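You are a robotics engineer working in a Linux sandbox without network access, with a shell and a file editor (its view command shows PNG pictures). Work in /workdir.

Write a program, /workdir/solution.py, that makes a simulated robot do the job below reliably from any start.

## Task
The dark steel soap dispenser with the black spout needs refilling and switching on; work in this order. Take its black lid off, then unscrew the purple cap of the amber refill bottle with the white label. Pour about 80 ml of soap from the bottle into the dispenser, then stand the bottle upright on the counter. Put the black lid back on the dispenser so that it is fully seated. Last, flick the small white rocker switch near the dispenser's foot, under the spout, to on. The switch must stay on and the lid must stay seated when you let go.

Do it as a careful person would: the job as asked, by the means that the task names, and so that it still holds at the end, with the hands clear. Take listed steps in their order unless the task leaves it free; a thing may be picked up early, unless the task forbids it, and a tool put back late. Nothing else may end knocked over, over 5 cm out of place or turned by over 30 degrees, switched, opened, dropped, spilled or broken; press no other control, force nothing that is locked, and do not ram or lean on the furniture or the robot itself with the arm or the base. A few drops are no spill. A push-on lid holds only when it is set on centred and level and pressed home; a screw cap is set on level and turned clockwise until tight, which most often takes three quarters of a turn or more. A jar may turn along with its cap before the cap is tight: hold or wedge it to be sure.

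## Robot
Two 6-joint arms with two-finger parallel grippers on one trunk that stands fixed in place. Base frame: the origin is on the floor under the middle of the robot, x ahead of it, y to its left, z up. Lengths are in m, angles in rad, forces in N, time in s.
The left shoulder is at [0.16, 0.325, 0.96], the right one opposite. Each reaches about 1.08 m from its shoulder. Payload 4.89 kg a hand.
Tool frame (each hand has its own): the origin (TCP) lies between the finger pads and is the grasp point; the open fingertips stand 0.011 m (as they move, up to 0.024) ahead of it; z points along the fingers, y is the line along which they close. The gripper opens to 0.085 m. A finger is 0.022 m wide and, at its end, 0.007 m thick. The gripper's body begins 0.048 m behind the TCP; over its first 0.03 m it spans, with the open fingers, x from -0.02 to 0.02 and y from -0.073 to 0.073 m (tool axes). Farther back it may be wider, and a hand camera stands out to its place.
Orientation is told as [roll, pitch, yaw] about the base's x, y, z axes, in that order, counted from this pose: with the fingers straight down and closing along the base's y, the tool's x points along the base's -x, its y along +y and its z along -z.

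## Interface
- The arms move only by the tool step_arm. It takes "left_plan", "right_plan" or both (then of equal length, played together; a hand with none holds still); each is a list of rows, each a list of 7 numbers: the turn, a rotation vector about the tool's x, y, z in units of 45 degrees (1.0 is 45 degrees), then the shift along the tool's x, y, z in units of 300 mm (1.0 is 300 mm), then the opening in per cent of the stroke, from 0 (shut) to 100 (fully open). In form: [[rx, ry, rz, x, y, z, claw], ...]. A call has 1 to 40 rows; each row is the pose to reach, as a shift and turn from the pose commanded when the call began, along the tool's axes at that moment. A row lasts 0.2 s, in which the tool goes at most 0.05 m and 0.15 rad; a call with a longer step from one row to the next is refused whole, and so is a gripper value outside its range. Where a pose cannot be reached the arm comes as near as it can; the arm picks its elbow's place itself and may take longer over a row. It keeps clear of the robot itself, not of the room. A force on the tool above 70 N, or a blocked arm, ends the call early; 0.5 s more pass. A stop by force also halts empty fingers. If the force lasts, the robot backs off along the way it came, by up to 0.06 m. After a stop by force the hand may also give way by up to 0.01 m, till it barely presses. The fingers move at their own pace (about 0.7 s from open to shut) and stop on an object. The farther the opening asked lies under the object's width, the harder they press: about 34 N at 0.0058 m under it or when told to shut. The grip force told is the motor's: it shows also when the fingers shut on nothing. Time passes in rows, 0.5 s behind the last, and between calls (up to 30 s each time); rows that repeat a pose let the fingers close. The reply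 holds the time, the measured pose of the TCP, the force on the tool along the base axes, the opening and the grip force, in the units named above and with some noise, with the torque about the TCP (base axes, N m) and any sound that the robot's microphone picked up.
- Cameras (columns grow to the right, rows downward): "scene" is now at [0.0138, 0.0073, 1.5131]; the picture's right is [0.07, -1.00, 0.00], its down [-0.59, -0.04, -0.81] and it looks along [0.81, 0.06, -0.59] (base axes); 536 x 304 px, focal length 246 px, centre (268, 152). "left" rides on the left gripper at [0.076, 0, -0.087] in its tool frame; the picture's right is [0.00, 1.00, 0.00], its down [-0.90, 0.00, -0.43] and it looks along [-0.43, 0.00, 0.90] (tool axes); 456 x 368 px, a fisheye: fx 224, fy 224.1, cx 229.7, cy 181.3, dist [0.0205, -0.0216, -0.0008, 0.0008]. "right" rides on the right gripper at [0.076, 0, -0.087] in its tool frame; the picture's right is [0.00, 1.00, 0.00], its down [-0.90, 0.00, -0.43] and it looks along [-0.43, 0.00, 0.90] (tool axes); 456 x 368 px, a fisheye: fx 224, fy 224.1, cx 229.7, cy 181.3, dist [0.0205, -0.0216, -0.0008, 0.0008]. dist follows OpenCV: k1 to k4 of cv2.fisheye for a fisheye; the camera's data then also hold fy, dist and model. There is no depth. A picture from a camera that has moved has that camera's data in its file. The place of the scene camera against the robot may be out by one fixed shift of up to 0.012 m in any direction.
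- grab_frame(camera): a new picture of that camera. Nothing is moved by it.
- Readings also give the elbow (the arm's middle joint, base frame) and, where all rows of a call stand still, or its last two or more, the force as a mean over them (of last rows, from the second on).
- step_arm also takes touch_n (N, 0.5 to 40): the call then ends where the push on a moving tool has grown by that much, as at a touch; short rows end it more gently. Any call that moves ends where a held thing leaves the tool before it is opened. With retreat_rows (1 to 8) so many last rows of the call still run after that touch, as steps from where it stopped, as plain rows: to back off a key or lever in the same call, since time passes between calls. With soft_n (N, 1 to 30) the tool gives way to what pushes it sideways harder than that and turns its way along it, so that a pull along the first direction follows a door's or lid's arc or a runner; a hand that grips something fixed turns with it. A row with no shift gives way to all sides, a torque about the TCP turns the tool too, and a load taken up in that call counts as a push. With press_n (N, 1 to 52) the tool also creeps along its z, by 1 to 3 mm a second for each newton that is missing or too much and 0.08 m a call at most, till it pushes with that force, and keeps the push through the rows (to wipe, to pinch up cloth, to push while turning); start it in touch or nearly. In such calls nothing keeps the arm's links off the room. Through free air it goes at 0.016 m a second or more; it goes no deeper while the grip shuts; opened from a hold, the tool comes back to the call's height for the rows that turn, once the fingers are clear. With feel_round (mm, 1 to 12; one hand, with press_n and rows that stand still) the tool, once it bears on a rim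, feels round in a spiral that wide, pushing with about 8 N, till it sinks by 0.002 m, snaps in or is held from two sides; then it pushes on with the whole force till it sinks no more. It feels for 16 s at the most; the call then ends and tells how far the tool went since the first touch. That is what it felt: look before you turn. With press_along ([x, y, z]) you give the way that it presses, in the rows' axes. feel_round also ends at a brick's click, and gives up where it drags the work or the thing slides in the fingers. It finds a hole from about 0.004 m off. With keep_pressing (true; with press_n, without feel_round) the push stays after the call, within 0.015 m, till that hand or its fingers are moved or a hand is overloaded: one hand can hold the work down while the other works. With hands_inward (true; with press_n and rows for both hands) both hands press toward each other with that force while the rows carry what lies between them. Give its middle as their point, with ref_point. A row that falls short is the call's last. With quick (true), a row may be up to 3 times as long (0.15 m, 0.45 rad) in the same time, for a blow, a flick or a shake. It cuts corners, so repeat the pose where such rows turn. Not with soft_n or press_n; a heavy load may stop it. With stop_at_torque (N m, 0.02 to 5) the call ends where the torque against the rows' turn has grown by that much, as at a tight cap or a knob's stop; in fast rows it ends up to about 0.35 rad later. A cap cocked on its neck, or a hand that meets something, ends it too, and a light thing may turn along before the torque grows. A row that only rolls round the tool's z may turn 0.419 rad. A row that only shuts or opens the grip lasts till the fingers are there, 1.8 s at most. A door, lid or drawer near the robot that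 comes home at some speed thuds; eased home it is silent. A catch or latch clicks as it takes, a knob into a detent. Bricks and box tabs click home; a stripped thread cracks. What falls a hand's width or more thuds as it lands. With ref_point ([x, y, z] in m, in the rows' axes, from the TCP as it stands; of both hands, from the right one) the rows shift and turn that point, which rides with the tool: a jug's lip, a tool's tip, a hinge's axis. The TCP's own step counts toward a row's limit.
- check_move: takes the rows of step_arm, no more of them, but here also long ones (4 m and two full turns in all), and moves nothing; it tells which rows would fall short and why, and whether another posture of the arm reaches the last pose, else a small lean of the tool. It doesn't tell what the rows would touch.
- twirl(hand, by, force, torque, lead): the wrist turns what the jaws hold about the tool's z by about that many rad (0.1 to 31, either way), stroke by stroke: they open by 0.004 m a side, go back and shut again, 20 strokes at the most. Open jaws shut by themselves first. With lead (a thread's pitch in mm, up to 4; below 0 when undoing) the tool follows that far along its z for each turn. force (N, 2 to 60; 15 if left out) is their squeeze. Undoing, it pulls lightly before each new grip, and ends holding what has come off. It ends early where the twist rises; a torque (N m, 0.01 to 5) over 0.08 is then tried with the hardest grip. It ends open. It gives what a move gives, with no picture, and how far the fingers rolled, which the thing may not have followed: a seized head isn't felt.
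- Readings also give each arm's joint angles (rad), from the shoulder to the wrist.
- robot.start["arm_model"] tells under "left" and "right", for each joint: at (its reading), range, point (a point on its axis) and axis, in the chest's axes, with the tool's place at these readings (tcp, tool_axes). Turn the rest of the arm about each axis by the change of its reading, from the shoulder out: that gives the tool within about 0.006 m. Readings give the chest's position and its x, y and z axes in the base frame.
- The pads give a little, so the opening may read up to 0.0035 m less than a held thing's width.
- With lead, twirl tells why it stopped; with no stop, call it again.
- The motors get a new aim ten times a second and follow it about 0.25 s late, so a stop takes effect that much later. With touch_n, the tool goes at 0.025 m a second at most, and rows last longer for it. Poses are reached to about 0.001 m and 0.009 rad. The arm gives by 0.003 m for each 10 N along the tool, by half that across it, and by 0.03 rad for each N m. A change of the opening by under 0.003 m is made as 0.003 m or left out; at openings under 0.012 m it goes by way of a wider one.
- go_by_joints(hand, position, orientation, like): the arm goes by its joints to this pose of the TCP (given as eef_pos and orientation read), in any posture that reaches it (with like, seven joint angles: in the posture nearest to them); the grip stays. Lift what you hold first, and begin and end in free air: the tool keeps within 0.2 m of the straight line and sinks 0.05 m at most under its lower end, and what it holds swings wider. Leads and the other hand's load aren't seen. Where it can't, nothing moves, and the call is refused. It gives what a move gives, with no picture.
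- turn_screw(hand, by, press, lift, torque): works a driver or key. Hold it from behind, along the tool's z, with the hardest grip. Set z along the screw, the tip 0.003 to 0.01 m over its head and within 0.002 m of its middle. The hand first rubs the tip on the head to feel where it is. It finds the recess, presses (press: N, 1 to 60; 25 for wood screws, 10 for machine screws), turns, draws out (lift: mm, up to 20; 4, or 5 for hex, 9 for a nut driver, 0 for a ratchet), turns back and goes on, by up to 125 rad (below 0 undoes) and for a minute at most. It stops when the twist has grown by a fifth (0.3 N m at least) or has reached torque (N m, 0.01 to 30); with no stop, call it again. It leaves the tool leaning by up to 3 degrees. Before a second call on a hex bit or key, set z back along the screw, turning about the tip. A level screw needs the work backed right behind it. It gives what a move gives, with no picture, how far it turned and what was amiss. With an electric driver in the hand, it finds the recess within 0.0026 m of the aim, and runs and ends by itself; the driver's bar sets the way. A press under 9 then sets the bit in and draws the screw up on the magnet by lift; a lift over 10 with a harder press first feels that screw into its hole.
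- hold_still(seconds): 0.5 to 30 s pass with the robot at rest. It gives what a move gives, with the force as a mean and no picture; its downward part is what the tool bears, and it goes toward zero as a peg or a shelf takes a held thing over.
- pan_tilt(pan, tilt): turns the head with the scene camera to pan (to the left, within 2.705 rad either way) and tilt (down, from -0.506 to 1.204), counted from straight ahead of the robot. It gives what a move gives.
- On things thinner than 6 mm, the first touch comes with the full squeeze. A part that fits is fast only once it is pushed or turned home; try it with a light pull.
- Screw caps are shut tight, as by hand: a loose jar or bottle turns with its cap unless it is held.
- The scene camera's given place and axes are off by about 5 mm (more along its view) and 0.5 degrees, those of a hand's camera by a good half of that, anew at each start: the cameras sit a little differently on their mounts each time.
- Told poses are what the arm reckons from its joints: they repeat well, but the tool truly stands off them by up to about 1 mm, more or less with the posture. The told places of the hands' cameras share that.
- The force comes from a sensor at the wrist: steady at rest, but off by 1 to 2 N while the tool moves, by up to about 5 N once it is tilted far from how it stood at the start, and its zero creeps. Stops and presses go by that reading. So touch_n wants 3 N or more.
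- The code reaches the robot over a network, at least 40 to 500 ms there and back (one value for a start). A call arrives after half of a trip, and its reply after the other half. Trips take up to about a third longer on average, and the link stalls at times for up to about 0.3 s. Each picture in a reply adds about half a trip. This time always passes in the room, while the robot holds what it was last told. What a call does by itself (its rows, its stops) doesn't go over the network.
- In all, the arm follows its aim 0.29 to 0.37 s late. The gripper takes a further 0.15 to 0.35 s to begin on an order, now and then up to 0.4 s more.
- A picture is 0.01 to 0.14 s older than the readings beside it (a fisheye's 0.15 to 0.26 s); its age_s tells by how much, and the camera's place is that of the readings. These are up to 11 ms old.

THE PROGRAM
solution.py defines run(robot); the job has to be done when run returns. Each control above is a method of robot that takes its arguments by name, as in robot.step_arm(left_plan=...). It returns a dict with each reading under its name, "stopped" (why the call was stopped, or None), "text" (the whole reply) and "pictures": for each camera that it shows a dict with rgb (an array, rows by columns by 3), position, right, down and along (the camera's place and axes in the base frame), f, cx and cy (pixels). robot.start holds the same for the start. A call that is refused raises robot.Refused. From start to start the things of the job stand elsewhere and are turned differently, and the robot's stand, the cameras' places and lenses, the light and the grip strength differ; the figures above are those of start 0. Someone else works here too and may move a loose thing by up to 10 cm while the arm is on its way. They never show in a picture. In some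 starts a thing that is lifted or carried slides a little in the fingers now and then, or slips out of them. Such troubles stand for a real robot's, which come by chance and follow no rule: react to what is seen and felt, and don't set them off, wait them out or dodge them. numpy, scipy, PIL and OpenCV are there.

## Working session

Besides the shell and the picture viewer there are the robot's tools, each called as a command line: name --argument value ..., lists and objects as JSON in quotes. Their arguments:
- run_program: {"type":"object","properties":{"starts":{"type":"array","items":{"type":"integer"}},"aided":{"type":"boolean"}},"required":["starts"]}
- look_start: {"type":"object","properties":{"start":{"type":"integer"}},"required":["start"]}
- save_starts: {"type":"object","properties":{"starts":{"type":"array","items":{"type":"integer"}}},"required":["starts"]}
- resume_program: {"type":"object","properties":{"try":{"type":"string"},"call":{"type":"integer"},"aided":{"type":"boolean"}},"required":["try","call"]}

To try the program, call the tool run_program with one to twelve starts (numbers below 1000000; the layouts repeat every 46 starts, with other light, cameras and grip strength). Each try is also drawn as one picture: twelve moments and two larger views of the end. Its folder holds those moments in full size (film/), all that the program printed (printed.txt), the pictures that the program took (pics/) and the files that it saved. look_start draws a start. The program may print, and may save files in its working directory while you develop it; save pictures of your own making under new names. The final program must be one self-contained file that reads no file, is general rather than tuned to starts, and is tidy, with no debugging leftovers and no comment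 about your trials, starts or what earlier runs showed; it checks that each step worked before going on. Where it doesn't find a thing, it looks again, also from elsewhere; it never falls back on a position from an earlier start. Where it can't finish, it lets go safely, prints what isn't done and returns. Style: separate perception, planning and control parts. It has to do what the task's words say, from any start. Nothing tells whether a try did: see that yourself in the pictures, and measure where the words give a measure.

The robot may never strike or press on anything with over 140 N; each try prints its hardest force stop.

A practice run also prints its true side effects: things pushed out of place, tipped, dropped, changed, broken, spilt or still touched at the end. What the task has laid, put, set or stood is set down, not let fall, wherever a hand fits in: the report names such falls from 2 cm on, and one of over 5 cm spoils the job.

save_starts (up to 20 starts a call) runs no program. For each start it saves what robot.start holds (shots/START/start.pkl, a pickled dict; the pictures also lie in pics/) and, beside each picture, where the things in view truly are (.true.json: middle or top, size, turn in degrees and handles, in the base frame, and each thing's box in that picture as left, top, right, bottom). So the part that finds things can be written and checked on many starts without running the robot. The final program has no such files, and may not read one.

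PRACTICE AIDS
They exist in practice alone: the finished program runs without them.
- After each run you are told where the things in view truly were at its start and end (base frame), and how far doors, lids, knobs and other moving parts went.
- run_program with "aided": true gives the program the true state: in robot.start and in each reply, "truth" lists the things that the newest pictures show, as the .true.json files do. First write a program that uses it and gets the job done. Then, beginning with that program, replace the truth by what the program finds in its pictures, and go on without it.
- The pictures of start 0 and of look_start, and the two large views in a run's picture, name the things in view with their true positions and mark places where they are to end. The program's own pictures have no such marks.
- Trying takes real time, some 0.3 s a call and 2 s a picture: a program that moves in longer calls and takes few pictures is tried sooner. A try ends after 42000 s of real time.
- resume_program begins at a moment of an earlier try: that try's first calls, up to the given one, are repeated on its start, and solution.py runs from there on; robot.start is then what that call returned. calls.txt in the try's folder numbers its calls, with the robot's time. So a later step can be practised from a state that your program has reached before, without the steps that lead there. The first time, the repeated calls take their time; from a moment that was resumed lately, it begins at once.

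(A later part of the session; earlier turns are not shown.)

run_program --starts '[3,4,12,15,11,26,27,28]' --aided true

```text
start 3: the program ran to its end; ended at 391 s after 185 calls; force stops 0; side effects: none; picture: runs/029_start3/film.png
truly, at the start (base frame, m): sensor soap dispenser middle [0.786, 0.146, 0.961], turned -47.0 degrees; soap refill bottle middle [0.899, -0.265, 0.974], turned 177.0 degrees; counter top [1.08, -0.38, 0.875], turned 180.0 degrees; dispenser lid middle [0.813, 0.172, 1.032], turned -47.0 degrees
truly, at the end (base frame, m): sensor soap dispenser middle [0.786, 0.147, 0.961], turned -46.0 degrees; soap refill bottle middle [0.901, -0.264, 0.974], turned 177.0 degrees; counter top [1.08, -0.38, 0.875], turned 180.0 degrees; dispenser lid middle [0.813, 0.173, 1.032], turned -43.0 degrees; bottle cap middle [0.749, 0.315, 0.883], turned 135.0 degrees; water jug middle [0.882, 0.428, 0.945], turned 20.0 degrees
truly, parts that move: care chest top drawer slides from 0 (shut) to 360 (open) mm: 0 at the start, 0 to 0 on the way, 0 at the end; care chest middle drawer slides from 0 (shut) to 360 (open) mm: 0 at the start, 0 to 0 on the way, 0 at the end; dispenser switch turns from -9 (shut) to 9 (open) degrees: -9 at the start, -9 to 9 on the way, 9 at the end; flosser dial turns from 0 (shut) to 160 (open) degrees: 0 at the start, 0 to 0 on the way, 0 at the end; hair dryer switch slides from 0 (shut) to 22 (open) mm: 0 at the start, 0 to 0 on the way, 0 at the end; makeup chest top drawer slides from 0 (shut) to 360 (open) mm: 0 at the start, 0 to 0 on the way, 0 at the end; makeup chest middle drawer slides from 0 (shut) to 360 (open) mm: 0 at the start, 0 to 0 on the way, 0 at the end; roller switch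 turns from -9 (shut) to 9 (open) degrees: -9 at the start, -9 to -9 on the way, -9 at the end

start 4: the program ran to its end; ended at 424 s after 241 calls; force stops 0; side effects: none; picture: runs/029_start4/film.png
truly, at the start (base frame, m): sensor soap dispenser middle [0.828, 0.075, 0.961], turned -116.0 degrees; soap refill bottle middle [0.74, -0.281, 0.974], turned 176.0 degrees; counter top [0.98, -0.38, 0.875], turned -180.0 degrees
truly, at the end (base frame, m): sensor soap dispenser middle [0.826, 0.076, 0.961], turned -117.0 degrees; soap refill bottle middle [0.738, -0.282, 0.974], turned 177.0 degrees; counter top [0.98, -0.38, 0.875], turned -180.0 degrees; water jug middle [0.782, 0.428, 0.945], turned 20.0 degrees; dispenser lid middle [0.86, 0.059, 1.032], turned -117.0 degrees; silver ring middle [0.916, -0.428, 0.882], turned 180.0 degrees
truly, parts that move: care chest top drawer slides from 0 (shut) to 360 (open) mm: 0 at the start, 0 to 0 on the way, 0 at the end; roller set lid turns from 0 (shut) to 100 (open) degrees: -0 at the start, -0 to -0 on the way, -0 at the end; dispenser switch turns from -9 (shut) to 9 (open) degrees: -9 at the start, -9 to 9 on the way, 9 at the end; jet button slides from 0 (shut) to 3 (open) mm: -0 at the start, -0 to -0 on the way, -0 at the end; roller switch turns from -9 (shut) to 9 (open) degrees: -9 at the start, -9 to -9 on the way, -9 at the end; hair dryer switch slides from 0 (shut) to 22 (open) mm: 0 at the start, 0 to 0 on the way, 0 at the end; makeup chest top drawer slides from 0 (shut) to 360 (open) mm: 0 at the start, 0 to 0 on the way, 0 at the end; makeup chest middle drawer slides from 0 (shut) to 360 (open) mm: 0 at the start, 0 to 0 on the way, 0 at the end

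start 12: the program ran to its end; ended at 404 s after 183 calls; force stops 0; side effects: none; picture: runs/029_start12/film.png
truly, at the start (base frame, m): sensor soap dispenser middle [0.899, 0.144, 0.961], turned 53.0 degrees; soap refill bottle middle [0.76, -0.254, 0.974], turned 169.0 degrees; counter top [1.08, -0.33, 0.875], turned 180.0 degrees; bottle cap middle [0.76, -0.254, 1.068], turned 169.0 degrees
truly, at the end (base frame, m): sensor soap dispenser middle [0.897, 0.143, 0.961], turned 53.0 degrees; soap refill bottle middle [0.84, -0.336, 0.974], turned 162.0 degrees; counter top [1.08, -0.33, 0.875], turned 180.0 degrees; dispenser lid middle [0.867, 0.166, 1.032], turned 52.0 degrees; bottle cap middle [0.765, 0.171, 0.883], turned 78.0 degrees; water jug middle [0.882, 0.478, 0.945], turned 20.0 degrees
truly, parts that move: care chest top drawer slides from 0 (shut) to 360 (open) mm: 0 at the start, 0 to 0 on the way, 0 at the end; care chest middle drawer slides from 0 (shut) to 360 (open) mm: 0 at the start, 0 to 0 on the way, 0 at the end; flosser dial turns from 0 (shut) to 160 (open) degrees: 0 at the start, 0 to 0 on the way, 0 at the end; roller switch turns from -9 (shut) to 9 (open) degrees: -9 at the start, -9 to -9 on the way, -9 at the end; hair dryer switch slides from 0 (shut) to 22 (open) mm: 0 at the start, 0 to 0 on the way, 0 at the end; makeup chest top drawer slides from 0 (shut) to 360 (open) mm: 0 at the start, 0 to 0 on the way, 0 at the end; makeup chest middle drawer slides from 0 (shut) to 360 (open) mm: 0 at the start, 0 to 0 on the way, 0 at the end; dispenser switch turns from -9 (shut) to 9 (open) degrees: -9 at the start, -9 to 9 on the way, 9 at the end

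start 15: the program ran to its end; ended at 421 s after 234 calls; force stops 0; side effects: none; picture: runs/029_start15/film.png
truly, at the start (base frame, m): sensor soap dispenser middle [0.832, 0.134, 0.961], turned -170.0 degrees; soap refill bottle middle [0.719, -0.389, 0.974], turned -133.0 degrees; counter top [1.03, -0.38, 0.875], turned 180.0 degrees; bottle cap middle [0.719, -0.389, 1.068], turned -133.0 degrees
truly, at the end (base frame, m): sensor soap dispenser middle [0.83, 0.133, 0.961], turned -170.0 degrees; soap refill bottle middle [0.717, -0.389, 0.974], turned 176.0 degrees; counter top [1.03, -0.38, 0.875], turned 180.0 degrees; dispenser lid middle [0.836, 0.096, 1.032], turned -171.0 degrees; water jug middle [0.832, 0.428, 0.945], turned 20.0 degrees
truly, parts that move: care chest top drawer slides from 0 (shut) to 360 (open) mm: 0 at the start, 0 to 0 on the way, 0 at the end; care chest middle drawer slides from 0 (shut) to 360 (open) mm: 0 at the start, 0 to 0 on the way, 0 at the end; roller switch turns from -9 (shut) to 9 (open) degrees: -9 at the start, -9 to -9 on the way, -9 at the end; hair dryer switch slides from 0 (shut) to 22 (open) mm: 0 at the start, 0 to 0 on the way, 0 at the end; jet button slides from 0 (shut) to 3 (open) mm: -0 at the start, -0 to -0 on the way, -0 at the end; dispenser switch turns from -9 (shut) to 9 (open) degrees: -9 at the start, -9 to 9 on the way, 9 at the end; flosser dial turns from 0 (shut) to 160 (open) degrees: 0 at the start, 0 to 0 on the way, 0 at the end; makeup chest top drawer slides from 0 (shut) to 360 (open) mm: 0 at the start, 0 to 0 on the way, 0 at the end

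start 11: the program ran to its end; ended at 1044 s after 534 calls; force stops 0; side effects: none; picture: runs/029_start11/film.png
truly, at the start (base frame, m): sensor soap dispenser middle [0.794, 0.13, 0.961], turned -84.0 degrees; soap refill bottle middle [0.845, -0.215, 0.974], turned -154.0 degrees; counter top [1.03, -0.33, 0.875], turned -180.0 degrees
truly, at the end (base frame, m): sensor soap dispenser middle [0.793, 0.13, 0.961], turned -84.0 degrees; soap refill bottle middle [0.869, -0.197, 0.974], turned -150.0 degrees; counter top [1.03, -0.33, 0.875], turned -180.0 degrees; dispenser switch middle [0.788, 0.129, 0.905], turned to -9.0 degrees (shut -9.0, open 9.0); bottle cap middle [0.733, 0.228, 0.883], turned -63.0 degrees; water jug middle [0.831, 0.48, 0.945], turned 19.0 degrees
truly, parts that move: care chest top drawer slides from 0 (shut) to 360 (open) mm: 0 at the start, 0 to 0 on the way, 0 at the end; makeup chest top drawer slides from 0 (shut) to 360 (open) mm: 0 at the start, 0 to 0 on the way, 0 at the end; dispenser switch turns from -9 (shut) to 9 (open) degrees: -9 at the start, -9 to -9 on the way, -9 at the end; roller switch turns from -9 (shut) to 9 (open) degrees: -9 at the start, -9 to -9 on the way, -9 at the end; care chest middle drawer slides from 0 (shut) to 360 (open) mm: 0 at the start, 0 to 0 on the way, 0 at the end; hair dryer switch slides from 0 (shut) to 22 (open) mm: 0 at the start, 0 to 0 on the way, 0 at the end; makeup chest middle drawer slides from 0 (shut) to 360 (open) mm: 0 at the start, 0 to 0 on the way, 0 at the end; cleaner button slides from 0 (shut) to 3 (open) mm: -0 at the start, -0 to -0 on the way, -0 at the end
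Stopped: the lid did not meet the rim. Not done: put the lid back on; flick the switch on; leave the dispenser where it stood, with the hands clear.

start 26: the program ran to its end; ended at 411 s after 210 calls; force stops 0; side effects: none; picture: runs/029_start26/film.png
truly, at the start (base frame, m): sensor soap dispenser middle [0.834, 0.085, 0.961], turned 156.0 degrees; soap refill bottle middle [0.894, -0.357, 0.974], turned 76.0 degrees; counter top [1.08, -0.38, 0.875], turned -180.0 degrees
truly, at the end (base frame, m): sensor soap dispenser middle [0.829, 0.086, 0.961], turned 162.0 degrees; soap refill bottle middle [0.891, -0.359, 0.974], turned 76.0 degrees; counter top [1.08, -0.38, 0.875], turned -180.0 degrees; dispenser lid middle [0.818, 0.05, 1.032], turned 163.0 degrees; water jug middle [0.882, 0.428, 0.945], turned 20.0 degrees; bottle cap middle [0.838, 0.236, 0.883], turned 173.0 degrees
truly, parts that move: care chest top drawer slides from 0 (shut) to 360 (open) mm: 0 at the start, 0 to 0 on the way, 0 at the end; hair dryer switch slides from 0 (shut) to 22 (open) mm: 0 at the start, 0 to 0 on the way, 0 at the end; care chest middle drawer slides from 0 (shut) to 360 (open) mm: 0 at the start, 0 to 0 on the way, 0 at the end; roller switch turns from -9 (shut) to 9 (open) degrees: -9 at the start, -9 to -9 on the way, -9 at the end; dispenser switch turns from -9 (shut) to 9 (open) degrees: -9 at the start, -9 to 9 on the way, 9 at the end; flosser dial turns from 0 (shut) to 160 (open) degrees: 0 at the start, 0 to 0 on the way, 0 at the end; makeup chest top drawer slides from 0 (shut) to 360 (open) mm: 0 at the start, 0 to 0 on the way, 0 at the end; makeup chest middle drawer slides from 0 (shut) to 360 (open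) mm: 0 at the start, 0 to 0 on the way, 0 at the end

start 27: the program ran to its end; ended at 351 s after 185 calls; force stops 0; side effects: none; picture: runs/029_start27/film.png
truly, at the start (base frame, m): sensor soap dispenser middle [0.722, 0.146, 0.961], turned 92.0 degrees; soap refill bottle middle [0.66, -0.249, 0.974], turned 112.0 degrees; counter top [0.98, -0.33, 0.875], turned -180.0 degrees; bottle cap middle [0.66, -0.249, 1.068], turned 112.0 degrees; dispenser lid middle [0.685, 0.145, 1.032], turned 92.0 degrees
truly, at the end (base frame, m): sensor soap dispenser middle [0.722, 0.145, 0.961], turned 91.0 degrees; soap refill bottle middle [0.662, -0.428, 0.974], turned 95.0 degrees; counter top [0.98, -0.33, 0.875], turned -180.0 degrees; dispenser lid middle [0.684, 0.144, 1.032], turned 90.0 degrees; water jug middle [0.782, 0.478, 0.945], turned 20.0 degrees
truly, parts that move: care chest top drawer slides from 0 (shut) to 360 (open) mm: 0 at the start, 0 to 0 on the way, 0 at the end; care chest middle drawer slides from 0 (shut) to 360 (open) mm: 0 at the start, 0 to 0 on the way, 0 at the end; flosser dial turns from 0 (shut) to 160 (open) degrees: 0 at the start, 0 to 0 on the way, 0 at the end; jet button slides from 0 (shut) to 3 (open) mm: -0 at the start, -0 to -0 on the way, -0 at the end; makeup chest top drawer slides from 0 (shut) to 360 (open) mm: 0 at the start, 0 to 0 on the way, 0 at the end; makeup chest middle drawer slides from 0 (shut) to 360 (open) mm: 0 at the start, 0 to 0 on the way, 0 at the end; dispenser switch turns from -9 (shut) to 9 (open) degrees: -9 at the start, -9 to 9 on the way, 9 at the end; roller switch turns from -9 (shut) to 9 (open) degrees: -9 at the start, -9 to -9 on the way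, -9 at the end

start 28: the program ran to its end; ended at 339 s after 174 calls; force stops 0; side effects: none; picture: runs/029_start28/film.png
truly, at the start (base frame, m): sensor soap dispenser middle [0.763, 0.111, 0.961], turned -121.0 degrees; soap refill bottle middle [0.752, -0.231, 0.974], turned 143.0 degrees; counter top [1.03, -0.33, 0.875], turned 180.0 degrees; bottle cap middle [0.752, -0.231, 1.068], turned 143.0 degrees
truly, at the end (base frame, m): sensor soap dispenser middle [0.765, 0.111, 0.961], turned -121.0 degrees; soap refill bottle middle [0.751, -0.231, 0.974], turned 149.0 degrees; counter top [1.03, -0.33, 0.875], turned 180.0 degrees; dispenser lid middle [0.797, 0.092, 1.032], turned -121.0 degrees; water jug middle [0.832, 0.478, 0.945], turned 20.0 degrees
truly, parts that move: care chest top drawer slides from 0 (shut) to 360 (open) mm: 0 at the start, 0 to 0 on the way, 0 at the end; dispenser switch turns from -9 (shut) to 9 (open) degrees: -9 at the start, -9 to 9 on the way, 9 at the end; care chest middle drawer slides from 0 (shut) to 360 (open) mm: 0 at the start, 0 to 0 on the way, 0 at the end; roller switch turns from -9 (shut) to 9 (open) degrees: -9 at the start, -9 to -9 on the way, -9 at the end; hair dryer switch slides from 0 (shut) to 22 (open) mm: 0 at the start, 0 to 0 on the way, 0 at the end; makeup chest top drawer slides from 0 (shut) to 360 (open) mm: 0 at the start, 0 to 0 on the way, 0 at the end; makeup chest middle drawer slides from 0 (shut) to 360 (open) mm: 0 at the start, 0 to 0 on the way, 0 at the end; cleaner button slides from 0 (shut) to 3 (open) mm: -0 at the start, -0 to -0 on the way, -0 at the end
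```

```bash
cd /workdir/dev && ./lg.sh 029 | cut -c1-260 | head -150
```

```text
#### 029_start11
|find_t@0|take_l@12
[36 75] step_arm stopped in row 11 (left hand): the held thing left the tool; the commanded pose is now the ['heard: thud']
[36 75] SETBACK the left hand was stopped: stopped in row 11 (left hand): the held thing left the tool; the commanded pose is now the measured one ['s
[50 107] find dispenser True s 0.61 err [-1.3, -0.1, -0.2] yaw 0.5 lean 0.0
[53 107] find bottle True s 0.89 err [1.8, -2.1, -0.2] yaw lean 0.0
[59 117] find lid True s 0.74 err [1.0, -0.7, -0.2] yaw -4.5 lean 0.0
[59 117] recovered|take_l@59|unscre@59 gauge 32.8 9.8 v27
[91 204] SLID cap [0.4, -0.4, -3.7] 0.0 s 0.89|pour_s@96 tipped 124.0 gauge 1.0 0.0 v55|seat_l@135
[156 345] track dispenser left v67 s 0.13 sh 1.00 err [0.0, -0.3, -0.3] yaw 0.0 lean 0.0 2.3s
[240 499] load lid v75 s 0.70 sh 0.85 w 0.0697 err [2.2, 0.4, 3.2] yaw -3.7 lean 0.2 seat [0.0, 0.6, 13.0]
[257 530] SLID lid [-0.1, -0.8, -0.7] 2.8 s 0.69
[272 559] SETBACK the lid does not snap on ['seat_lid']
[288 596] find dispenser True s 0.62 err [-1.0, -0.5, -0.3] yaw 0.2 lean 0.0
[291 596] find bottle True s 0.89 err [1.4, -1.6, -0.3] yaw lean 0.0
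[301 615] find lid True s 0.88 err [0.3, -0.5, -0.3] yaw -179.9 lean 0.0
[307 622] find cap True s 0.90 err [0.5, -1.3, -0.3] yaw lean 0.0
[307 622] recovered|seat_l@307
[326 653] track dispenser left v106 s 0.14 sh 1.00 err [-0.2, -0.7, -0.3] yaw -0.5 lean 0.0 2.5s
[331 660] track dispenser left v110 s 0.14 sh 0.96 err [-0.2, -0.4, -0.3] yaw -0.4 lean 0.0 2.5s
[446 872] SETBACK the lid does not snap on ['seat_lid']
[462 910] find dispenser True s 0.61 err [-1.7, -0.2, -0.3] yaw 0.9 lean 0.0
[465 910] find bottle True s 0.89 err [1.3, -1.8, -0.3] yaw lean 0.0
[475 929] find lid True s 0.88 err [-0.1, 0.1, -2.3] yaw 1.1 lean 0.0
[481 936] find cap True s 0.88 err [0.3, -1.1, -0.3] yaw lean 0.0
[481 936] recovered|seat_l@481
[498 965] about dispenser left v145 0.39 -> 0.39 [1.0, 0.0, -1.0]
[498 965] track dispenser left v147 s 0.21 sh 0.95 err [-0.1, 0.0, -0.3] yaw 0.6 lean 0.0 2.6s
[499 965] load lid v148 s 0.17 sh 0.85 w 0.068 err [1.7, -0.1, -5.5] yaw 12.0 lean 0.2 seat [1.1, -0.5, 17.8]
[503 972] track dispenser left v151 s 0.31 sh 1.00 err [-0.3, -0.2, -0.3] yaw -0.1 lean 0.0 2.6s
[504 972] load lid v152 s 0.23 sh 0.86 w 0.068 err [2.0, 0.7, -5.9] yaw 11.5 lean 0.4 seat [1.1, -0.5, 17.8]
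[507 979] load lid v154 s 0.18 sh 0.85 w 0.068 err [6.4, 0.8, -9.9] yaw 12.0 lean 0.2 seat [1.1, -0.5, 17.8]
[523 1009] SLID lid [0.5, -0.3, 18.5] 1.0 s 0.46
[523 1009] load lid v155 s 0.46 sh 1.00 w 0.068 err [8.7, 1.0, -29.1] yaw 15.4 lean 0.3 seat [1.7, -0.8, 36.3]
[526 1018] SETBACK the lid did not meet the rim ['seat_lid', '<genexpr>', 'press_lid']
[527 1018] load lid v156 s 0.33 sh 1.00 w 0.068 err [8.9, 0.9, -29.6] yaw 15.1 lean 0.2 seat [1.7, -0.8, 36.3]
[529 1025] load lid v157 s 0.12 sh 1.00 w 0.0675 err [11.7, 0.6, -32.1] yaw 15.1 lean 0.1 seat [1.7, -0.8, 36.3]
#### 029_start12
|find_t@0|take_l@12|unscre@42 gauge 32.7 16.1 v17|pour_s@76 tipped 124.5 gauge 12.2 1.5 v41|seat_l@108 snap|switch@144 carried disp to [-0.0, 0.0, 0.0] -15.0 click poke -72.0 10 0.0 True|put_di@174 carried disp to [0.0, 0.0, 0.0] 0.0
#### 029_start15
|find_t@0|take_l@12
[37 67] SLID lid [-1.0, -0.2, 0.3] 2.6 s 0.64|unscre@46 gauge 0.0 0.0 v22 gauge 32.3 7.5 v29|pour_s@107 tipped 125.0 gauge 14.0 0.3 v55|seat_l@144
[162 304] load lid v65 s 0.68 sh 0.88 w 0.0673 err [-0.3, 3.6, -0.0] yaw 1.3 lean 0.6 seat [3.9, 0.4, 23.0]
[165 308] load lid v67 s 0.64 sh 0.87 w 0.0673 err [-0.6, 3.8, 0.1] yaw 1.1 lean 0.0 seat [3.7, -0.1, 22.9]
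[168 310] load lid v69 s 0.61 sh 0.88 w 0.0673 err [-0.6, 3.8, 0.3] yaw 1.9 lean 0.1 seat [3.7, 0.1, 23.0]
[183 333] load lid v70 s 0.47 sh 0.87 w 0.0676 err [0.2, 3.5, -0.0] yaw 1.6 lean 0.3 seat [3.0, 0.2, 22.7] snap|switch@197 carried disp to [0.0, 0.0, 0.0] 15.0 click poke 65.0 10 0.0 True|put_di@225 carried disp to [0.0, 0.0, 0.0] 0.0
#### 029_start26
|find_t@0|take_l@12 carried disp to [-1.0, 27.0, 0.0] 46.0|unscre@66 gauge 33.0 15.5 v24|pour_s@101 tipped 123.3 gauge 13.2 1.4 v48|seat_l@133 snap|switch@167 click poke 65.0 10 0.0 True|put_di@191
[205 399] load dispenser v70 s 0.39 sh 0.52 w 0.0716 err [0.4, -0.4, -1.0] yaw -3.5 lean 0.4 seat [-33.6, 1.6, 132.3] carried disp to [-2.0, 1.0, 0.0] 0.0
#### 029_start27
|find_t@0|take_l@12|unscre@44 gauge 32.3 13.0 v18
[72 144] load cap v27 s 0.79 sh 0.67 w 0.0335 err [1.1, -0.3, 3.5] yaw lean 0.0 seat [2.0, -0.6, 19.6]
[73 144] load cap v28 s 0.80 sh 0.67 w 0.0335 err [2.3, -0.4, 3.7] yaw lean 0.0 seat [2.1, -0.7, 19.4]
[75 150] load cap v29 s 0.85 sh 0.67 w 0.0335 err [1.6, -1.5, 4.7] yaw lean 0.1 seat [2.4, -0.4, 18.9]|pour_s@78 tipped 125.0 gauge 1.0 0.0 v42|seat_l@111
[128 259] about dispenser left v49 0.41 -> 0.41 [-0.0, 0.0, -0.0]
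[128 259] track dispenser left v51 s 0.16 sh 1.00 err [-0.2, -0.1, 0.8] yaw -0.3 lean 0.0 2.6s snap|switch@146 carried disp to [0.0, -0.0, 0.0] -30.0 click poke -72.0 10 0.0 True|put_di@176 carried disp to [0.0, 0.0, 0.0] 0.0
#### 029_start28
|find_t@0|take_l@12|unscre@43 gauge 32.4 11.3 v17|pour_s@78 tipped 125.0 gauge 14.0 1.2 v41|seat_l@110
[128 265] about dispenser left v48 0.41 -> 0.41 [1.0, 1.0, -1.0]
[128 265] track dispenser left v50 s 0.22 sh 1.00 err [0.1, 0.2, -0.2] yaw 0.2 lean 0.0 2.8s snap|switch@147 click poke 65.0 10 0.0 True|put_di@170
#### 029_start3
|find_t@0|take_l@12|unscre@40 gauge 32.9 11.7 v16
[71 170] SLID cap [-0.1, 0.4, -5.6] 0.0 s 0.71|pour_s@76 tipped 123.8 gauge 14.5 1.3 v41|seat_l@108
[125 281] track dispenser left v50 s 0.28 sh 0.98 err [0.2, 1.2, 0.5] yaw 0.2 lean 0.0 2.5s
[132 290] SLID lid [-1.2, -0.7, 7.4] 1.8 s 0.57 snap|switch@146 carried disp to [0.0, 0.0, 0.0] 15.0 click poke -58.0 10 0.0 True|put_di@176 carried disp to [0.0, 0.0, 0.0] 0.0
#### 029_start4
|find_t@0|take_l@12 carried disp to [0.0, -1.0, 0.0] -45.0|unscre@84 gauge 32.3 11.2 v30|pour_s@118 tipped 125.0 gauge 15.1 0.7 v55|seat_l@153
[166 304] load lid v61 s 0.63 sh 0.88 w 0.0675 err [-3.6, -1.2, -0.2] yaw 0.0 lean 0.1 seat [4.2, 0.3, 23.5] snap|switch@202 carried disp to [-0.0, 0.0, 0.0] -29.0
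[227 392] moved bottle cap [8.0, -1.0, 0.0] 85.0 84.0 click poke 58.0 10 0.0 True|put_di@232 carried disp to [0.0, 0.0, 0.0] 0.0
```

```bash
cd /workdir/dev; ls; wc -l parts/*.py; cat build.sh lg.sh; ls /workdir; ls /workdir/tries 2>/dev/null | tail -12
```

```text
base.py
build.sh
c1.py
calib.pkl
calib.py
d1.txt
d2.txt
dd.sh
dry.py
dv.py
e1.py
e2.py
e3.py
e4.py
e5.py
e6.py
e7.py
e8.py
e9.py
ed.py
ev.py
g1.py
g2.py
kin.py
layouts.pkl
lg.sh
lib.py
lv.py
mk.py
mont.py
p_cam.py
parts
resume.py
shift.pkl
states.pkl
tagged.pkl
wrap.py
x.py
x1.py
x2.py
   118 parts/a_geometry.py
   103 parts/b_shapes.py
    59 parts/c_things.py
   173 parts/d_views.py
   168 parts/e_finding.py
    35 parts/f_soap.py
   101 parts/g_counter.py
   261 parts/h_arms.py
   304 parts/i_plans.py
    85 parts/j_control.py
   264 parts/k_scene.py
   391 parts/l_job.py
  2062 total
#!/bin/bash
# build.sh [extra files]: parts (+ dev files) -> solution.py
cd /workdir/dev; cat parts/*.py "$@" > /workdir/solution.py; python3 -m py_compile /workdir/solution.py && wc -l /workdir/solution.py
#!/bin/bash
# compact log: drops good track/load lines
for d in /workdir/runs/$1*; do echo "#### $(basename $d)"; python3 - $d/log.txt <<'P'
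import sys,re
out=[]
for l in open(sys.argv[1]):
    l=l.rstrip()
    m=re.search(r'(track|load) .* s ([\d.]+) sh.*err \[([-\d.]+), ([-\d.]+), ([-\d.]+)\]',l)
    if m and float(m[2])>=.4 and max(abs(float(m[k])) for k in (3,4,5))<(4.5 if 'bottle' in l else 3.2): continue
    if re.search(r'\] (set down|close|bear|==|survey)|heard: pop|still held',l) and 'SETBACK' not in l:
        if '==' in l: out.append('|'+l.split('== ')[1][:6]+'@'+l[1:].split()[0])
        continue
    if re.search(r'moved .* \[-?[0-4]\.0, -?[0-4]\.0, -?\d\.0\]|moved dispenser lid \[-?[01]\.0, -?[01]\.0, 3\d\.0\]',l): continue
    if 'about' in l and re.search(r'\[-?[0-4]\.0, -?[0-4]\.0, -?\d\.0\]',l) and float(re.search(r'-> ([\d.]+)',l)[1])>=.42: continue
    if 'heard' in l and ('snap' in l or 'click' in l) and 'thud' not in l: out.append(' '+re.search(r'heard: ([^\']*)',l)[1]); continue
    if re.search(r'\] (gauge|tipped|poke|carried)',l): out.append(' '+l.split('] ',1)[1]); continue
    if not l.strip() or re.match(r'\s+(try:|step\(\)|raise|return )|.*Traceback',l): continue
    out.append('\n'+re.sub(r'\s+',' ',l)[:150])
print(''.join(out))
P
done
__pycache__
dev
pics
runs
shots
solution.py
start0
v
```

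```bash
cd /workdir/dev; cat parts/a_*.py parts/b_*.py parts/c_*.py parts/d_*.py
```

```text
"""Refill the soap dispenser and switch it on.

The right hand works from the side: it steadies the dispenser, pours, and flicks the switch.
The left hand works from above: it handles the lid and the cap, and holds or turns the dispenser.

Parts: geometry, perception (pictures to poses), planning (poses to collision-free motions),
control (motions to robot calls), and the job that ties them together.
"""

import contextlib
import itertools
import re
from dataclasses import dataclass, field, replace
from functools import cached_property

import cv2
import numpy as np
from scipy import ndimage
from scipy.spatial import ConvexHull
from scipy.spatial.distance import cdist
from scipy.spatial.transform import Rotation

# ======================================================================================
# Geometry
# ======================================================================================

UP = np.array([0.0, 0.0, 1.0])
FINGERS_DOWN = np.diag([-1.0, 1.0, -1.0])
deg = np.radians


def unit(vectors):
    vectors = np.asarray(vectors, float)
    return vectors / (np.linalg.norm(vectors, axis=-1, keepdims=True) + 1e-15)


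def wrap(angle):
    return (angle + np.pi) % (2 * np.pi) - np.pi


def heading(azimuth):
    return np.array([np.cos(azimuth), np.sin(azimuth), 0.0])


def azimuth_of(vector):
    return np.arctan2(vector[1], vector[0])


def turn(vector):
    """Rotation matrix of a rotation vector."""
    return cv2.Rodrigues(np.asarray(vector, float))[0]


def turn_vector(matrix):
    return Rotation.from_matrix(matrix).as_rotvec()


def axes_along(z, x):
    """Right-handed axes with the given z, and with x as near the given one as can be."""
    z = unit(z)
    x = unit(x - z * (z @ x))
    return np.column_stack([x, np.cross(z, x), z])


@dataclass(frozen=True, eq=False)
class Pose:
    at: np.ndarray
    axes: np.ndarray = field(default_factory=lambda: np.eye(3))

    @staticmethod
    def standing(at, yaw=0.0):
        return Pose(np.asarray(at, float), turn(UP * yaw))

    @property
    def yaw(self):
        return azimuth_of(self.axes[:, 0])

    @property
    def lean(self):
        return np.arccos(np.clip(self.axes[2, 2], -1, 1))

    def point(self, local):
        return np.asarray(local, float) @ self.axes.T + self.at

    def local(self, points):
        return (np.asarray(points, float) - self.at) @ self.axes

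    def __matmul__(self, other):
        return Pose(self.point(other.at), self.axes @ other.axes)

    def inverse(self):
        return Pose(-self.at @ self.axes, self.axes.T)

    def shifted(self, shift):
        return Pose(self.at + shift, self.axes)

    def raised(self, height):
        return self.shifted(UP * height)

    def backed(self, distance):
        return self.shifted(-distance * self.axes[:, 2])

    def turned(self, vector, about=None):
        about = self.at if about is None else about
        return Pose(about + turn(vector) @ (self.at - about), turn(vector) @ self.axes)

    def gap_to(self, other):
        """Distance and angle to another pose."""
        cosine = (np.trace(self.axes.T @ other.axes) - 1) / 2
        return np.linalg.norm(other.at - self.at), np.arccos(np.clip(cosine, -1, 1))

    def line_to(self, goal, stride=0.04, swing=0.13):
        """Evenly spaced poses up to and including the goal."""
        rotation = turn_vector(self.axes.T @ goal.axes)
        count = max(1, int(np.ceil(max(np.linalg.norm(goal.at - self.at) / stride, np.linalg.norm(rotation) / swing))))
        return [Pose(self.at + (goal.at - self.at) * part, self.axes @ turn(rotation * part))
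                for part in np.arange(1, count + 1) / count]


# ======================================================================================
# Perception: shapes
# ======================================================================================

class Solid:
    """The convex hull of some points, rounded outward. `shade` is +1 for a part that is darker
    than what lies round it, -1 for a brighter one, and 0 where it may be either."""

    def __init__(self, core, rounding, shade=0):
        self.core, self.rounding, self.shade = np.asarray(core, float), rounding, shade
        planes = np.unique(ConvexHull(self.core).equations.round(5), axis=0)
        self.normals, self.offsets = planes[:, :3], planes[:, 3] - rounding

    @staticmethod
    def box(x, y, z, rounding, shade=0):
        spans = [(min(span) + rounding, max(span) - rounding) for span in (x, y, z)]
        return Solid(list(itertools.product(*spans)), rounding, shade)

    @staticmethod
    def drum(radii, z, rounding, shade=0, x=0.0):
        levels = (z[0] + rounding, z[1] - rounding)
        return Solid(np.vstack([ring(np.subtract(radii, rounding), level, x) for level in levels]), rounding, shade)

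    def outline(self, eye, spacing):
        """Points on the silhouette as seen from `eye`, with their outward normals."""
        middle = self.core.mean(axis=0)
        seen = (self.core - eye) @ axes_along(middle - eye, np.array([0.48, 0.6, 0.64]))
        flat = 1000 * seen[:, :2] / np.maximum(seen[:, 2:], 1e-3)
        order = cv2.convexHull(flat.astype(np.float32), returnPoints=False).ravel()
        points, normals = trace(self.core[np.r_[order, order[0]]], eye, spacing, middle)
        return points + self.rounding * normals, normals

    def hides(self, eye, points):
        slope = (points - eye) @ self.normals.T
        reach = -(self.normals @ eye + self.offsets) / np.where(np.abs(slope) < 1e-9, 1e-9, slope)
        enters = np.where(slope <= -1e-9, reach, 0).max(axis=1)
        leaves = np.where(slope > -1e-9, reach, 1).min(axis=1)
        return enters < np.minimum(leaves, 1)


class Crease:
    """A line on a thing's surface; `shade` compares its inner side with its outer one."""

    def __init__(self, corners, shade=0, closed=True):
        self.corners, self.shade = np.vstack([corners, corners[:1]]) if closed else np.array(corners), shade

    def outline(self, eye, spacing):
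        return trace(self.corners, eye, spacing, self.corners.mean(axis=0))

    def hides(self, eye, points):
        return np.zeros(len(points), bool)


class Brow(Crease):
    """The edge of a glossy top face, which shows only above the wall that is turned to the eye."""

    def outline(self, eye, spacing):
        points, normals = super().outline(eye, spacing)
        shown = (unit(points - self.corners.mean(axis=0)) * unit(eye - points)).sum(axis=1) > 0.1
        return points[shown], normals[shown]


def ring(radii, z, x=0.0, count=48):
    angles = np.arange(count) * 2 * np.pi / count
    return np.column_stack([x + radii[0] * np.cos(angles), radii[-1] * np.sin(angles), np.full(count, z)])


def trace(corners, eye, spacing, inside):
    """Samples along a line, evenly spaced as the eye sees it, and normals across the line of sight."""
    sides = np.diff(corners, axis=0)
    across = np.cross(unit(corners[:-1] + sides / 2 - eye), sides)
    ends = np.r_[0, np.cumsum(np.linalg.norm(across, axis=1) + 1e-12)]
    marks = np.arange(spacing / 2, ends[-1], spacing)
    index = np.searchsorted(ends, marks) - 1
    points = corners[index] + sides[index] * ((marks - ends[index]) / np.diff(ends)[index])[:, None]
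    normals = unit(across[index])
    return points, normals * np.sign(((points - inside) * normals).sum(axis=1, keepdims=True))


@dataclass
class Shape:
    """The parts whose outlines are matched, and further ones that only hide them."""
    parts: list
    covers: list = field(default_factory=list)

    def edges(self, pose, eye, spacing=0.004):
        """Visible outline points, their outward normals (both in the base frame) and their shades.
        A dark part shows no edge in front of another dark one."""
        eye = pose.local(eye)
        found = []
        for part in self.parts:
            points, normals = part.outline(eye, spacing)
            probes = points + 0.0005 * normals + 0.002 * unit(eye - points)
            shown = np.ones(len(points), bool)
            for other in self.parts + self.covers:
                if other is not part:
                    both_dark = part.shade > 0 and other.shade > 0 and isinstance(part, Solid)
                    shown &= ~other.hides(eye, eye + (probes - eye) * (10 if both_dark else 1))
            found.append(np.column_stack([points, normals, np.full(len(points), part.shade)])[shown])
        found = np.vstack(found)
        return pose.point(found[:, :3]), found[:, 3:6] @ pose.axes.T, found[:, 6]


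# The dispenser's frame lies on the counter under the middle of its lid, with x along the spout.
BODY_X, BODY_RADIUS, RIM_HEIGHT = 0.003, 0.036, 0.150
LID_RADII, LID_HEIGHT = (0.028, 0.035), 0.014
SPOUT_TOP = 0.172
SWITCH_X, SWITCH_Z = 0.045, 0.030
# The bottle's frame lies in the middle of its foot; its profile is given as (radius, height).
BOTTLE_PROFILE = ((0.030, 0.0), (0.033, 0.004), (0.033, 0.115), (0.0324, 0.133), (0.0313, 0.142), (0.0281, 0.150), (0.0125, 0.180))
BOTTLE_RADIUS, MOUTH_HEIGHT = 0.033, 0.198
BOTTLE_FLOOR, ML_PER_METRE = 0.006, 3050.0
# How many millilitres stay in the bottle at a tilt, in degrees.
RETAINED = ((1, 125), (4, 121), (7, 118), (12, 115), (16, 112), (24, 108), (38, 104), (63, 100), (88, 96), (125, 90), (220, 85), (320, 80))
CAP_RADIUS, CAP_BOTTOM, CAP_TOP = 0.0169, 0.186, 0.2003


def lid_solid(bottom, shade):
    return Solid.drum(np.subtract(LID_RADII, 0.0003), (bottom + 0.0002, bottom + LID_HEIGHT - 0.0004), 0.0025, shade)


SPOUT = Solid.box((0.031, 0.1074), (-0.0166, 0.0166), (0.1526, 0.1715), 0.004, shade=1)
SWITCH = Solid.box((0.037, SWITCH_X), (-0.007, 0.007), (SWITCH_Z - 0.010, SWITCH_Z + 0.010), 0.001, shade=-1)
OPEN_DISPENSER = Shape(
    parts=[Solid.drum([0.0354], (0, 0.1495), 0.001, x=BODY_X), SPOUT, SWITCH,
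           Solid.box((0.034, 0.041), (-0.0143, 0.0143), (0.118, 0.157), 0.001, shade=1),
           Crease(ring([0.0338], 0.1508, BODY_X), shade=1), Crease(ring([0.0363], 0.1508, BODY_X), shade=-1)],
    covers=[Solid.drum([0.0325], (0.148, 0.1494), 0.0, shade=1, x=BODY_X)])
CLOSED_DISPENSER = Shape(OPEN_DISPENSER.parts + [lid_solid(RIM_HEIGHT, shade=1)], OPEN_DISPENSER.covers)
COLUMN = Shape([Solid.drum([0.035], (0, 0.158), 0.002)])
LID = Shape([lid_solid(0.0, shade=0), Brow(ring(np.subtract(LID_RADII, 0.001), LID_HEIGHT - 0.0011), shade=-1)])

BOTTLE_BODY = Solid(np.vstack([ring([radius], z) for radius, z in BOTTLE_PROFILE]), 0.0)
COLLAR = Solid.drum([0.0165], (0.180, 0.1826), 0.0012)
NECK = Solid.drum([0.0134], (0.181, MOUTH_HEIGHT), 0.0003)
CAPPED_BOTTLE = Shape([BOTTLE_BODY, COLLAR, Solid.drum([CAP_RADIUS], (CAP_BOTTOM, CAP_TOP), 0.001)], [NECK])
OPEN_BOTTLE = Shape([BOTTLE_BODY, COLLAR, NECK])
CAP = Shape([Solid.drum([CAP_RADIUS], (0, CAP_TOP - CAP_BOTTOM), 0.001)])

WIDE_OPEN = 0.085
OPEN_FINGERS = Shape([crease for side in (-1, 1) for crease in (
    Crease([(0.0097, side * y, z) for y, z in ((0.0451, 0.0101), (0.0505, 0.0101), (0.0505, -0.0249), (0.0451, -0.0249))]),
    Crease([(x, side * 0.0429, z) for x, z in ((0.007, 0.0114), (-0.0109, 0.0114), (-0.0109, -0.02))], closed=False))])


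def finger_reach(width):
    """How far the fingertips stand ahead of the TCP at an opening."""
    return 0.024 - 0.057 * (1 - np.sqrt(1 - np.clip((width / 2 - 0.005) / 0.057, -1, 1) ** 2))


def hand_solids(width):
    """Generous solids round the pads, the links and the palm, in the tool's frame."""
    tip, half = finger_reach(width), width / 2
    solids = [Solid.box((-0.03, 0.034), (-0.04, 0.04), (-0.10, -0.06), 0.002)]
    for side in (-1, 1):
        solids.append(Solid.box((-0.012, 0.012), (side * half, side * (half + 0.010)), (tip - 0.04, tip + 0.001), 0.001))
        links = [(half - 0.001, tip - 0.038), (half + 0.012, tip - 0.028), (half + 0.028, tip - 0.046),
                 (0.068, -0.08), (0.003, -0.08)]
        solids.append(Solid([(x, side * y, z) for x in (-0.018, 0.018) for y, z in links], 0.002))
    return solids


# ======================================================================================
# Perception: pictures and outline fitting
# ======================================================================================

VIVID = 2.5  # how much more a change of hue counts as an edge than one of brightness


def sample(image, pixels, mode=cv2.INTER_LINEAR):
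    """Image values at pixel positions of any shape; zero outside the picture."""
    grid = np.asarray(pixels, np.float32).reshape(-1, 2)
    count = len(grid)
    grid = np.pad(grid, ((0, 256 - count % 256), (0, 0))).reshape(-1, 256, 2)
    values = cv2.remap(image, grid, None, mode).reshape(-1, *image.shape[2:])[:count]
    return values.reshape(np.shape(pixels)[:-1] + image.shape[2:])


class View:
    """One picture with its camera. A hand's view also knows the tool's pose and opening,
    and `mount`, the camera's offset from its told place in the tool's axes."""

    def __init__(self, picture, tool=None, width=None, mount=np.zeros(3)):
        self.rgb = np.asarray(picture["rgb"])
        self.tool, self.width = tool, width
        self.axes = np.column_stack([picture["right"], picture["down"], picture["along"]])
        self.eye = np.array(picture["position"], float) + (tool.axes @ mount if tool else 0)
        self.focal = np.array([picture["f"], picture.get("fy", picture["f"])])
        self.centre = np.array([picture["cx"], picture["cy"]]) - 0.5
        self.bending = picture["dist"] if picture.get("model") == "fisheye" else None
        self.colour = cv2.GaussianBlur(self.rgb.astype(np.float32), (0, 0), 0.7)
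        grey = self.colour.mean(axis=2, keepdims=True)
        self.vivid = grey + VIVID * (self.colour - grey)
        self.light = cv2.GaussianBlur(self.colour.mean(axis=2), (0, 0), 4) + 30
        self.usable = self.find_usable()

    def bend(self, angle):
        square = angle * angle
        k1, k2, k3, k4 = self.bending
        return angle * (1 + square * (k1 + square * (k2 + square * (k3 + square * k4))))

    def project(self, points):
        local = (np.asarray(points, float) - self.eye) @ self.axes
        if self.bending is None:
            return local[..., :2] / np.maximum(local[..., 2:], 1e-3) * self.focal + self.centre
        radial = np.hypot(local[..., :1], local[..., 1:2]) + 1e-12
        angle = np.minimum(np.arctan2(radial, local[..., 2:]), 1.5)
        return local[..., :2] / radial * self.bend(angle) * self.focal + self.centre

    def rays(self, pixels):
        flat = (np.asarray(pixels, float) - self.centre) / self.focal
        if self.bending is None:
            return unit(np.concatenate([flat, np.ones_like(flat[..., :1])], axis=-1)) @ self.axes.T
        radial = np.linalg.norm(flat, axis=-1, keepdims=True) + 1e-12
        angle = radial.copy()
        for _ in range(6):
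            angle += radial - self.bend(angle)
        return np.concatenate([flat / radial * np.sin(angle), np.cos(angle)], axis=-1) @ self.axes.T

    def find_usable(self):
        """Mask of the pixels inside the lens circle that the camera's own hand does not cover."""
        usable = np.zeros(self.rgb.shape[:2], np.uint8)
        usable[3:-3, 3:-3] = 1
        if self.tool is not None:
            rows, columns = np.indices(usable.shape)
            usable[np.hypot(columns - self.centre[0], rows - self.centre[1]) > 0.51 * usable.shape[1]] = 0
            for solid in hand_solids(self.width):
                self.blank(usable, solid, self.tool)
        return usable

    def blank(self, mask, solid, pose):
        points, _ = solid.outline(pose.local(self.eye), 0.002)
        cv2.fillPoly(mask, [np.round(self.project(pose.point(points))).astype(np.int32)], 0)

    def blank_shape(self, mask, shape, pose):
        for part in shape.parts:
            if isinstance(part, Solid):
                self.blank(mask, part, pose)

    def blank_balls(self, balls):
        for *centre, radius in balls:
            offset = np.array(centre) - self.eye
            if offset @ self.axes[:, 2] > radius:
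                rim = Pose(np.array(centre), axes_along(offset, self.axes[:, 0])).point(ring([radius], 0.0, count=16))
                cv2.fillPoly(self.usable, [np.round(self.project(rim)).astype(np.int32)], 0)

    def sees(self, pixels):
        return sample(self.usable, pixels, cv2.INTER_NEAREST) > 0

    @cached_property
    def edge_maps(self):
        """For eight directions, how much more edge runs across it near each pixel than round about."""
        smooth = cv2.GaussianBlur(self.vivid, (0, 0), 0.7)
        slope_x, slope_y = (cv2.Sobel(smooth, cv2.CV_32F, *order) / 8 for order in ((1, 0), (0, 1)))
        slopes = [np.linalg.norm(slope_x * np.cos(angle) + slope_y * np.sin(angle), axis=2) / self.light
                  for angle in np.arange(8) * np.pi / 8]
        maps = []
        for index, slope in enumerate(slopes):
            clean = np.maximum(slope - 0.7 * slopes[index - 4], 0).astype(np.float32)
            edge = clean / (clean + 0.03)
            maps.append((cv2.GaussianBlur(edge, (0, 0), 1.0) - 0.7 * cv2.GaussianBlur(edge, (0, 0), 6)) * self.usable)
        return np.array(maps)

    def tint(self, plus, minus):
        """How far one colour channel exceeds another, against the brightness."""
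        return (self.colour[..., plus] - self.colour[..., minus]) / (self.colour.sum(axis=2) + 40) * self.usable

    def across(self, points, normals):
        """Where outline points lie in the picture, their normals there, and pixels per metre across."""
        pixels = self.project(points)
        along = unit(self.project(points + 1e-4 * np.cross(normals, unit(points - self.eye))) - pixels)
        outward = np.stack([-along[:, 1], along[:, 0]], axis=-1)
        scale = ((self.project(points + 1e-4 * normals) - pixels) * outward).sum(axis=1) / 1e-4
        return pixels, outward * np.sign(scale)[:, None], np.abs(scale)

    def contrast(self, pixels, outward, shades, offsets):
        """Edge strength at some offsets along each outward normal; the wrong shade counts less."""
        along = np.stack([-outward[:, 1], outward[:, 0]], axis=-1)[:, None]
        spots = pixels[:, None] + outward[:, None] * offsets[None, :, None]
        half = outward[:, None] / 2
        step = sum(sample(self.vivid, spots + along * k + half) - sample(self.vivid, spots + along * k - half)
                   for k in (-1.5, 0, 1.5)) / 3
        strength = np.linalg.norm(step, axis=-1) / (sample(self.light, pixels)[:, None] + 1)
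        return strength * np.where(step.sum(axis=-1) * shades[:, None] < 0, 0.25, 1)

    def nearest_edges(self, pixels, outward, shades, reach):
        """Offset to the best edge within `reach` pixels of each point, and how clear it is (0 to 1)."""
        offsets = np.arange(-reach - 0.25, reach + 0.26, 0.25)
        strength = self.contrast(pixels, outward, shades, offsets)
        before, middle, after = strength[:, :-2], strength[:, 1:-1], strength[:, 2:]
        clarity = np.where((middle >= before) & (middle > after), middle ** 2 / (middle ** 2 + 0.07 ** 2), 0)
        best = (clarity * np.sqrt(np.sqrt(middle)) * np.exp(-0.5 * (offsets[1:-1] / reach) ** 2)).argmax(axis=1)
        pick = np.arange(len(pixels)), best
        curve = np.minimum(before[pick] + after[pick] - 2 * middle[pick], -1e-6)
        return offsets[best + 1] + 0.125 * np.clip((before[pick] - after[pick]) / curve, -1, 1), clarity[pick]


@dataclass
class Match:
    pose: Pose
    score: float  # share of the visible outline that lies on clear edges
    shown: float  # share of the outline that the pictures show


def fit_outline(shape, views, guess, spread, reaches=(6, 4, 3, 2, 2), frame=np.eye(3), masked=True):
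    """Moves a shape from `guess` onto the edges in the views. `spread` tells how far it may be off
    in shift and turn along the axes of `frame`."""
    pose, total = guess, np.zeros(6)
    stiffness = np.diag(1 / np.square(spread))
    for reach in reaches:
        rows, offsets, clarity, count = [], [], [], 0
        for view in views:
            points, normals, shades = shape.edges(pose, view.eye, 0.012 * np.linalg.norm(view.eye - pose.at))
            pixels, outward, scale = view.across(points, normals)
            keep = view.sees(pixels) | (not masked)
            count += len(keep)
            offset, clear = view.nearest_edges(pixels[keep], outward[keep], shades[keep], reach)
            levers = np.hstack([normals @ frame, np.cross(points - pose.at, normals) @ frame])
            rows.append((scale[:, None] * levers)[keep])
            offsets.append(offset)
            clarity.append(clear)
        rows, offsets, clarity = np.vstack(rows), np.concatenate(offsets), np.concatenate(clarity)
        if len(rows) < 12:
            return Match(guess, 0.0, 0.0)
        step = np.zeros(6)
        for slack in (reach, reach / 2, reach / 3, reach / 4):
            weights = 0.5 * clarity / (1 + ((offsets - rows @ step) / slack) ** 2) ** 2
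            step = np.linalg.solve(rows.T @ (weights[:, None] * rows) + stiffness,
                                   rows.T @ (weights * offsets) - stiffness @ total)
        total += step
        pose = pose.turned(frame @ step[3:]).shifted(frame @ step[:3])
    score = np.mean(clarity * np.exp(-0.5 * ((offsets - rows @ step) / 0.8) ** 2))
    return Match(pose, float(score), len(rows) / count)
```

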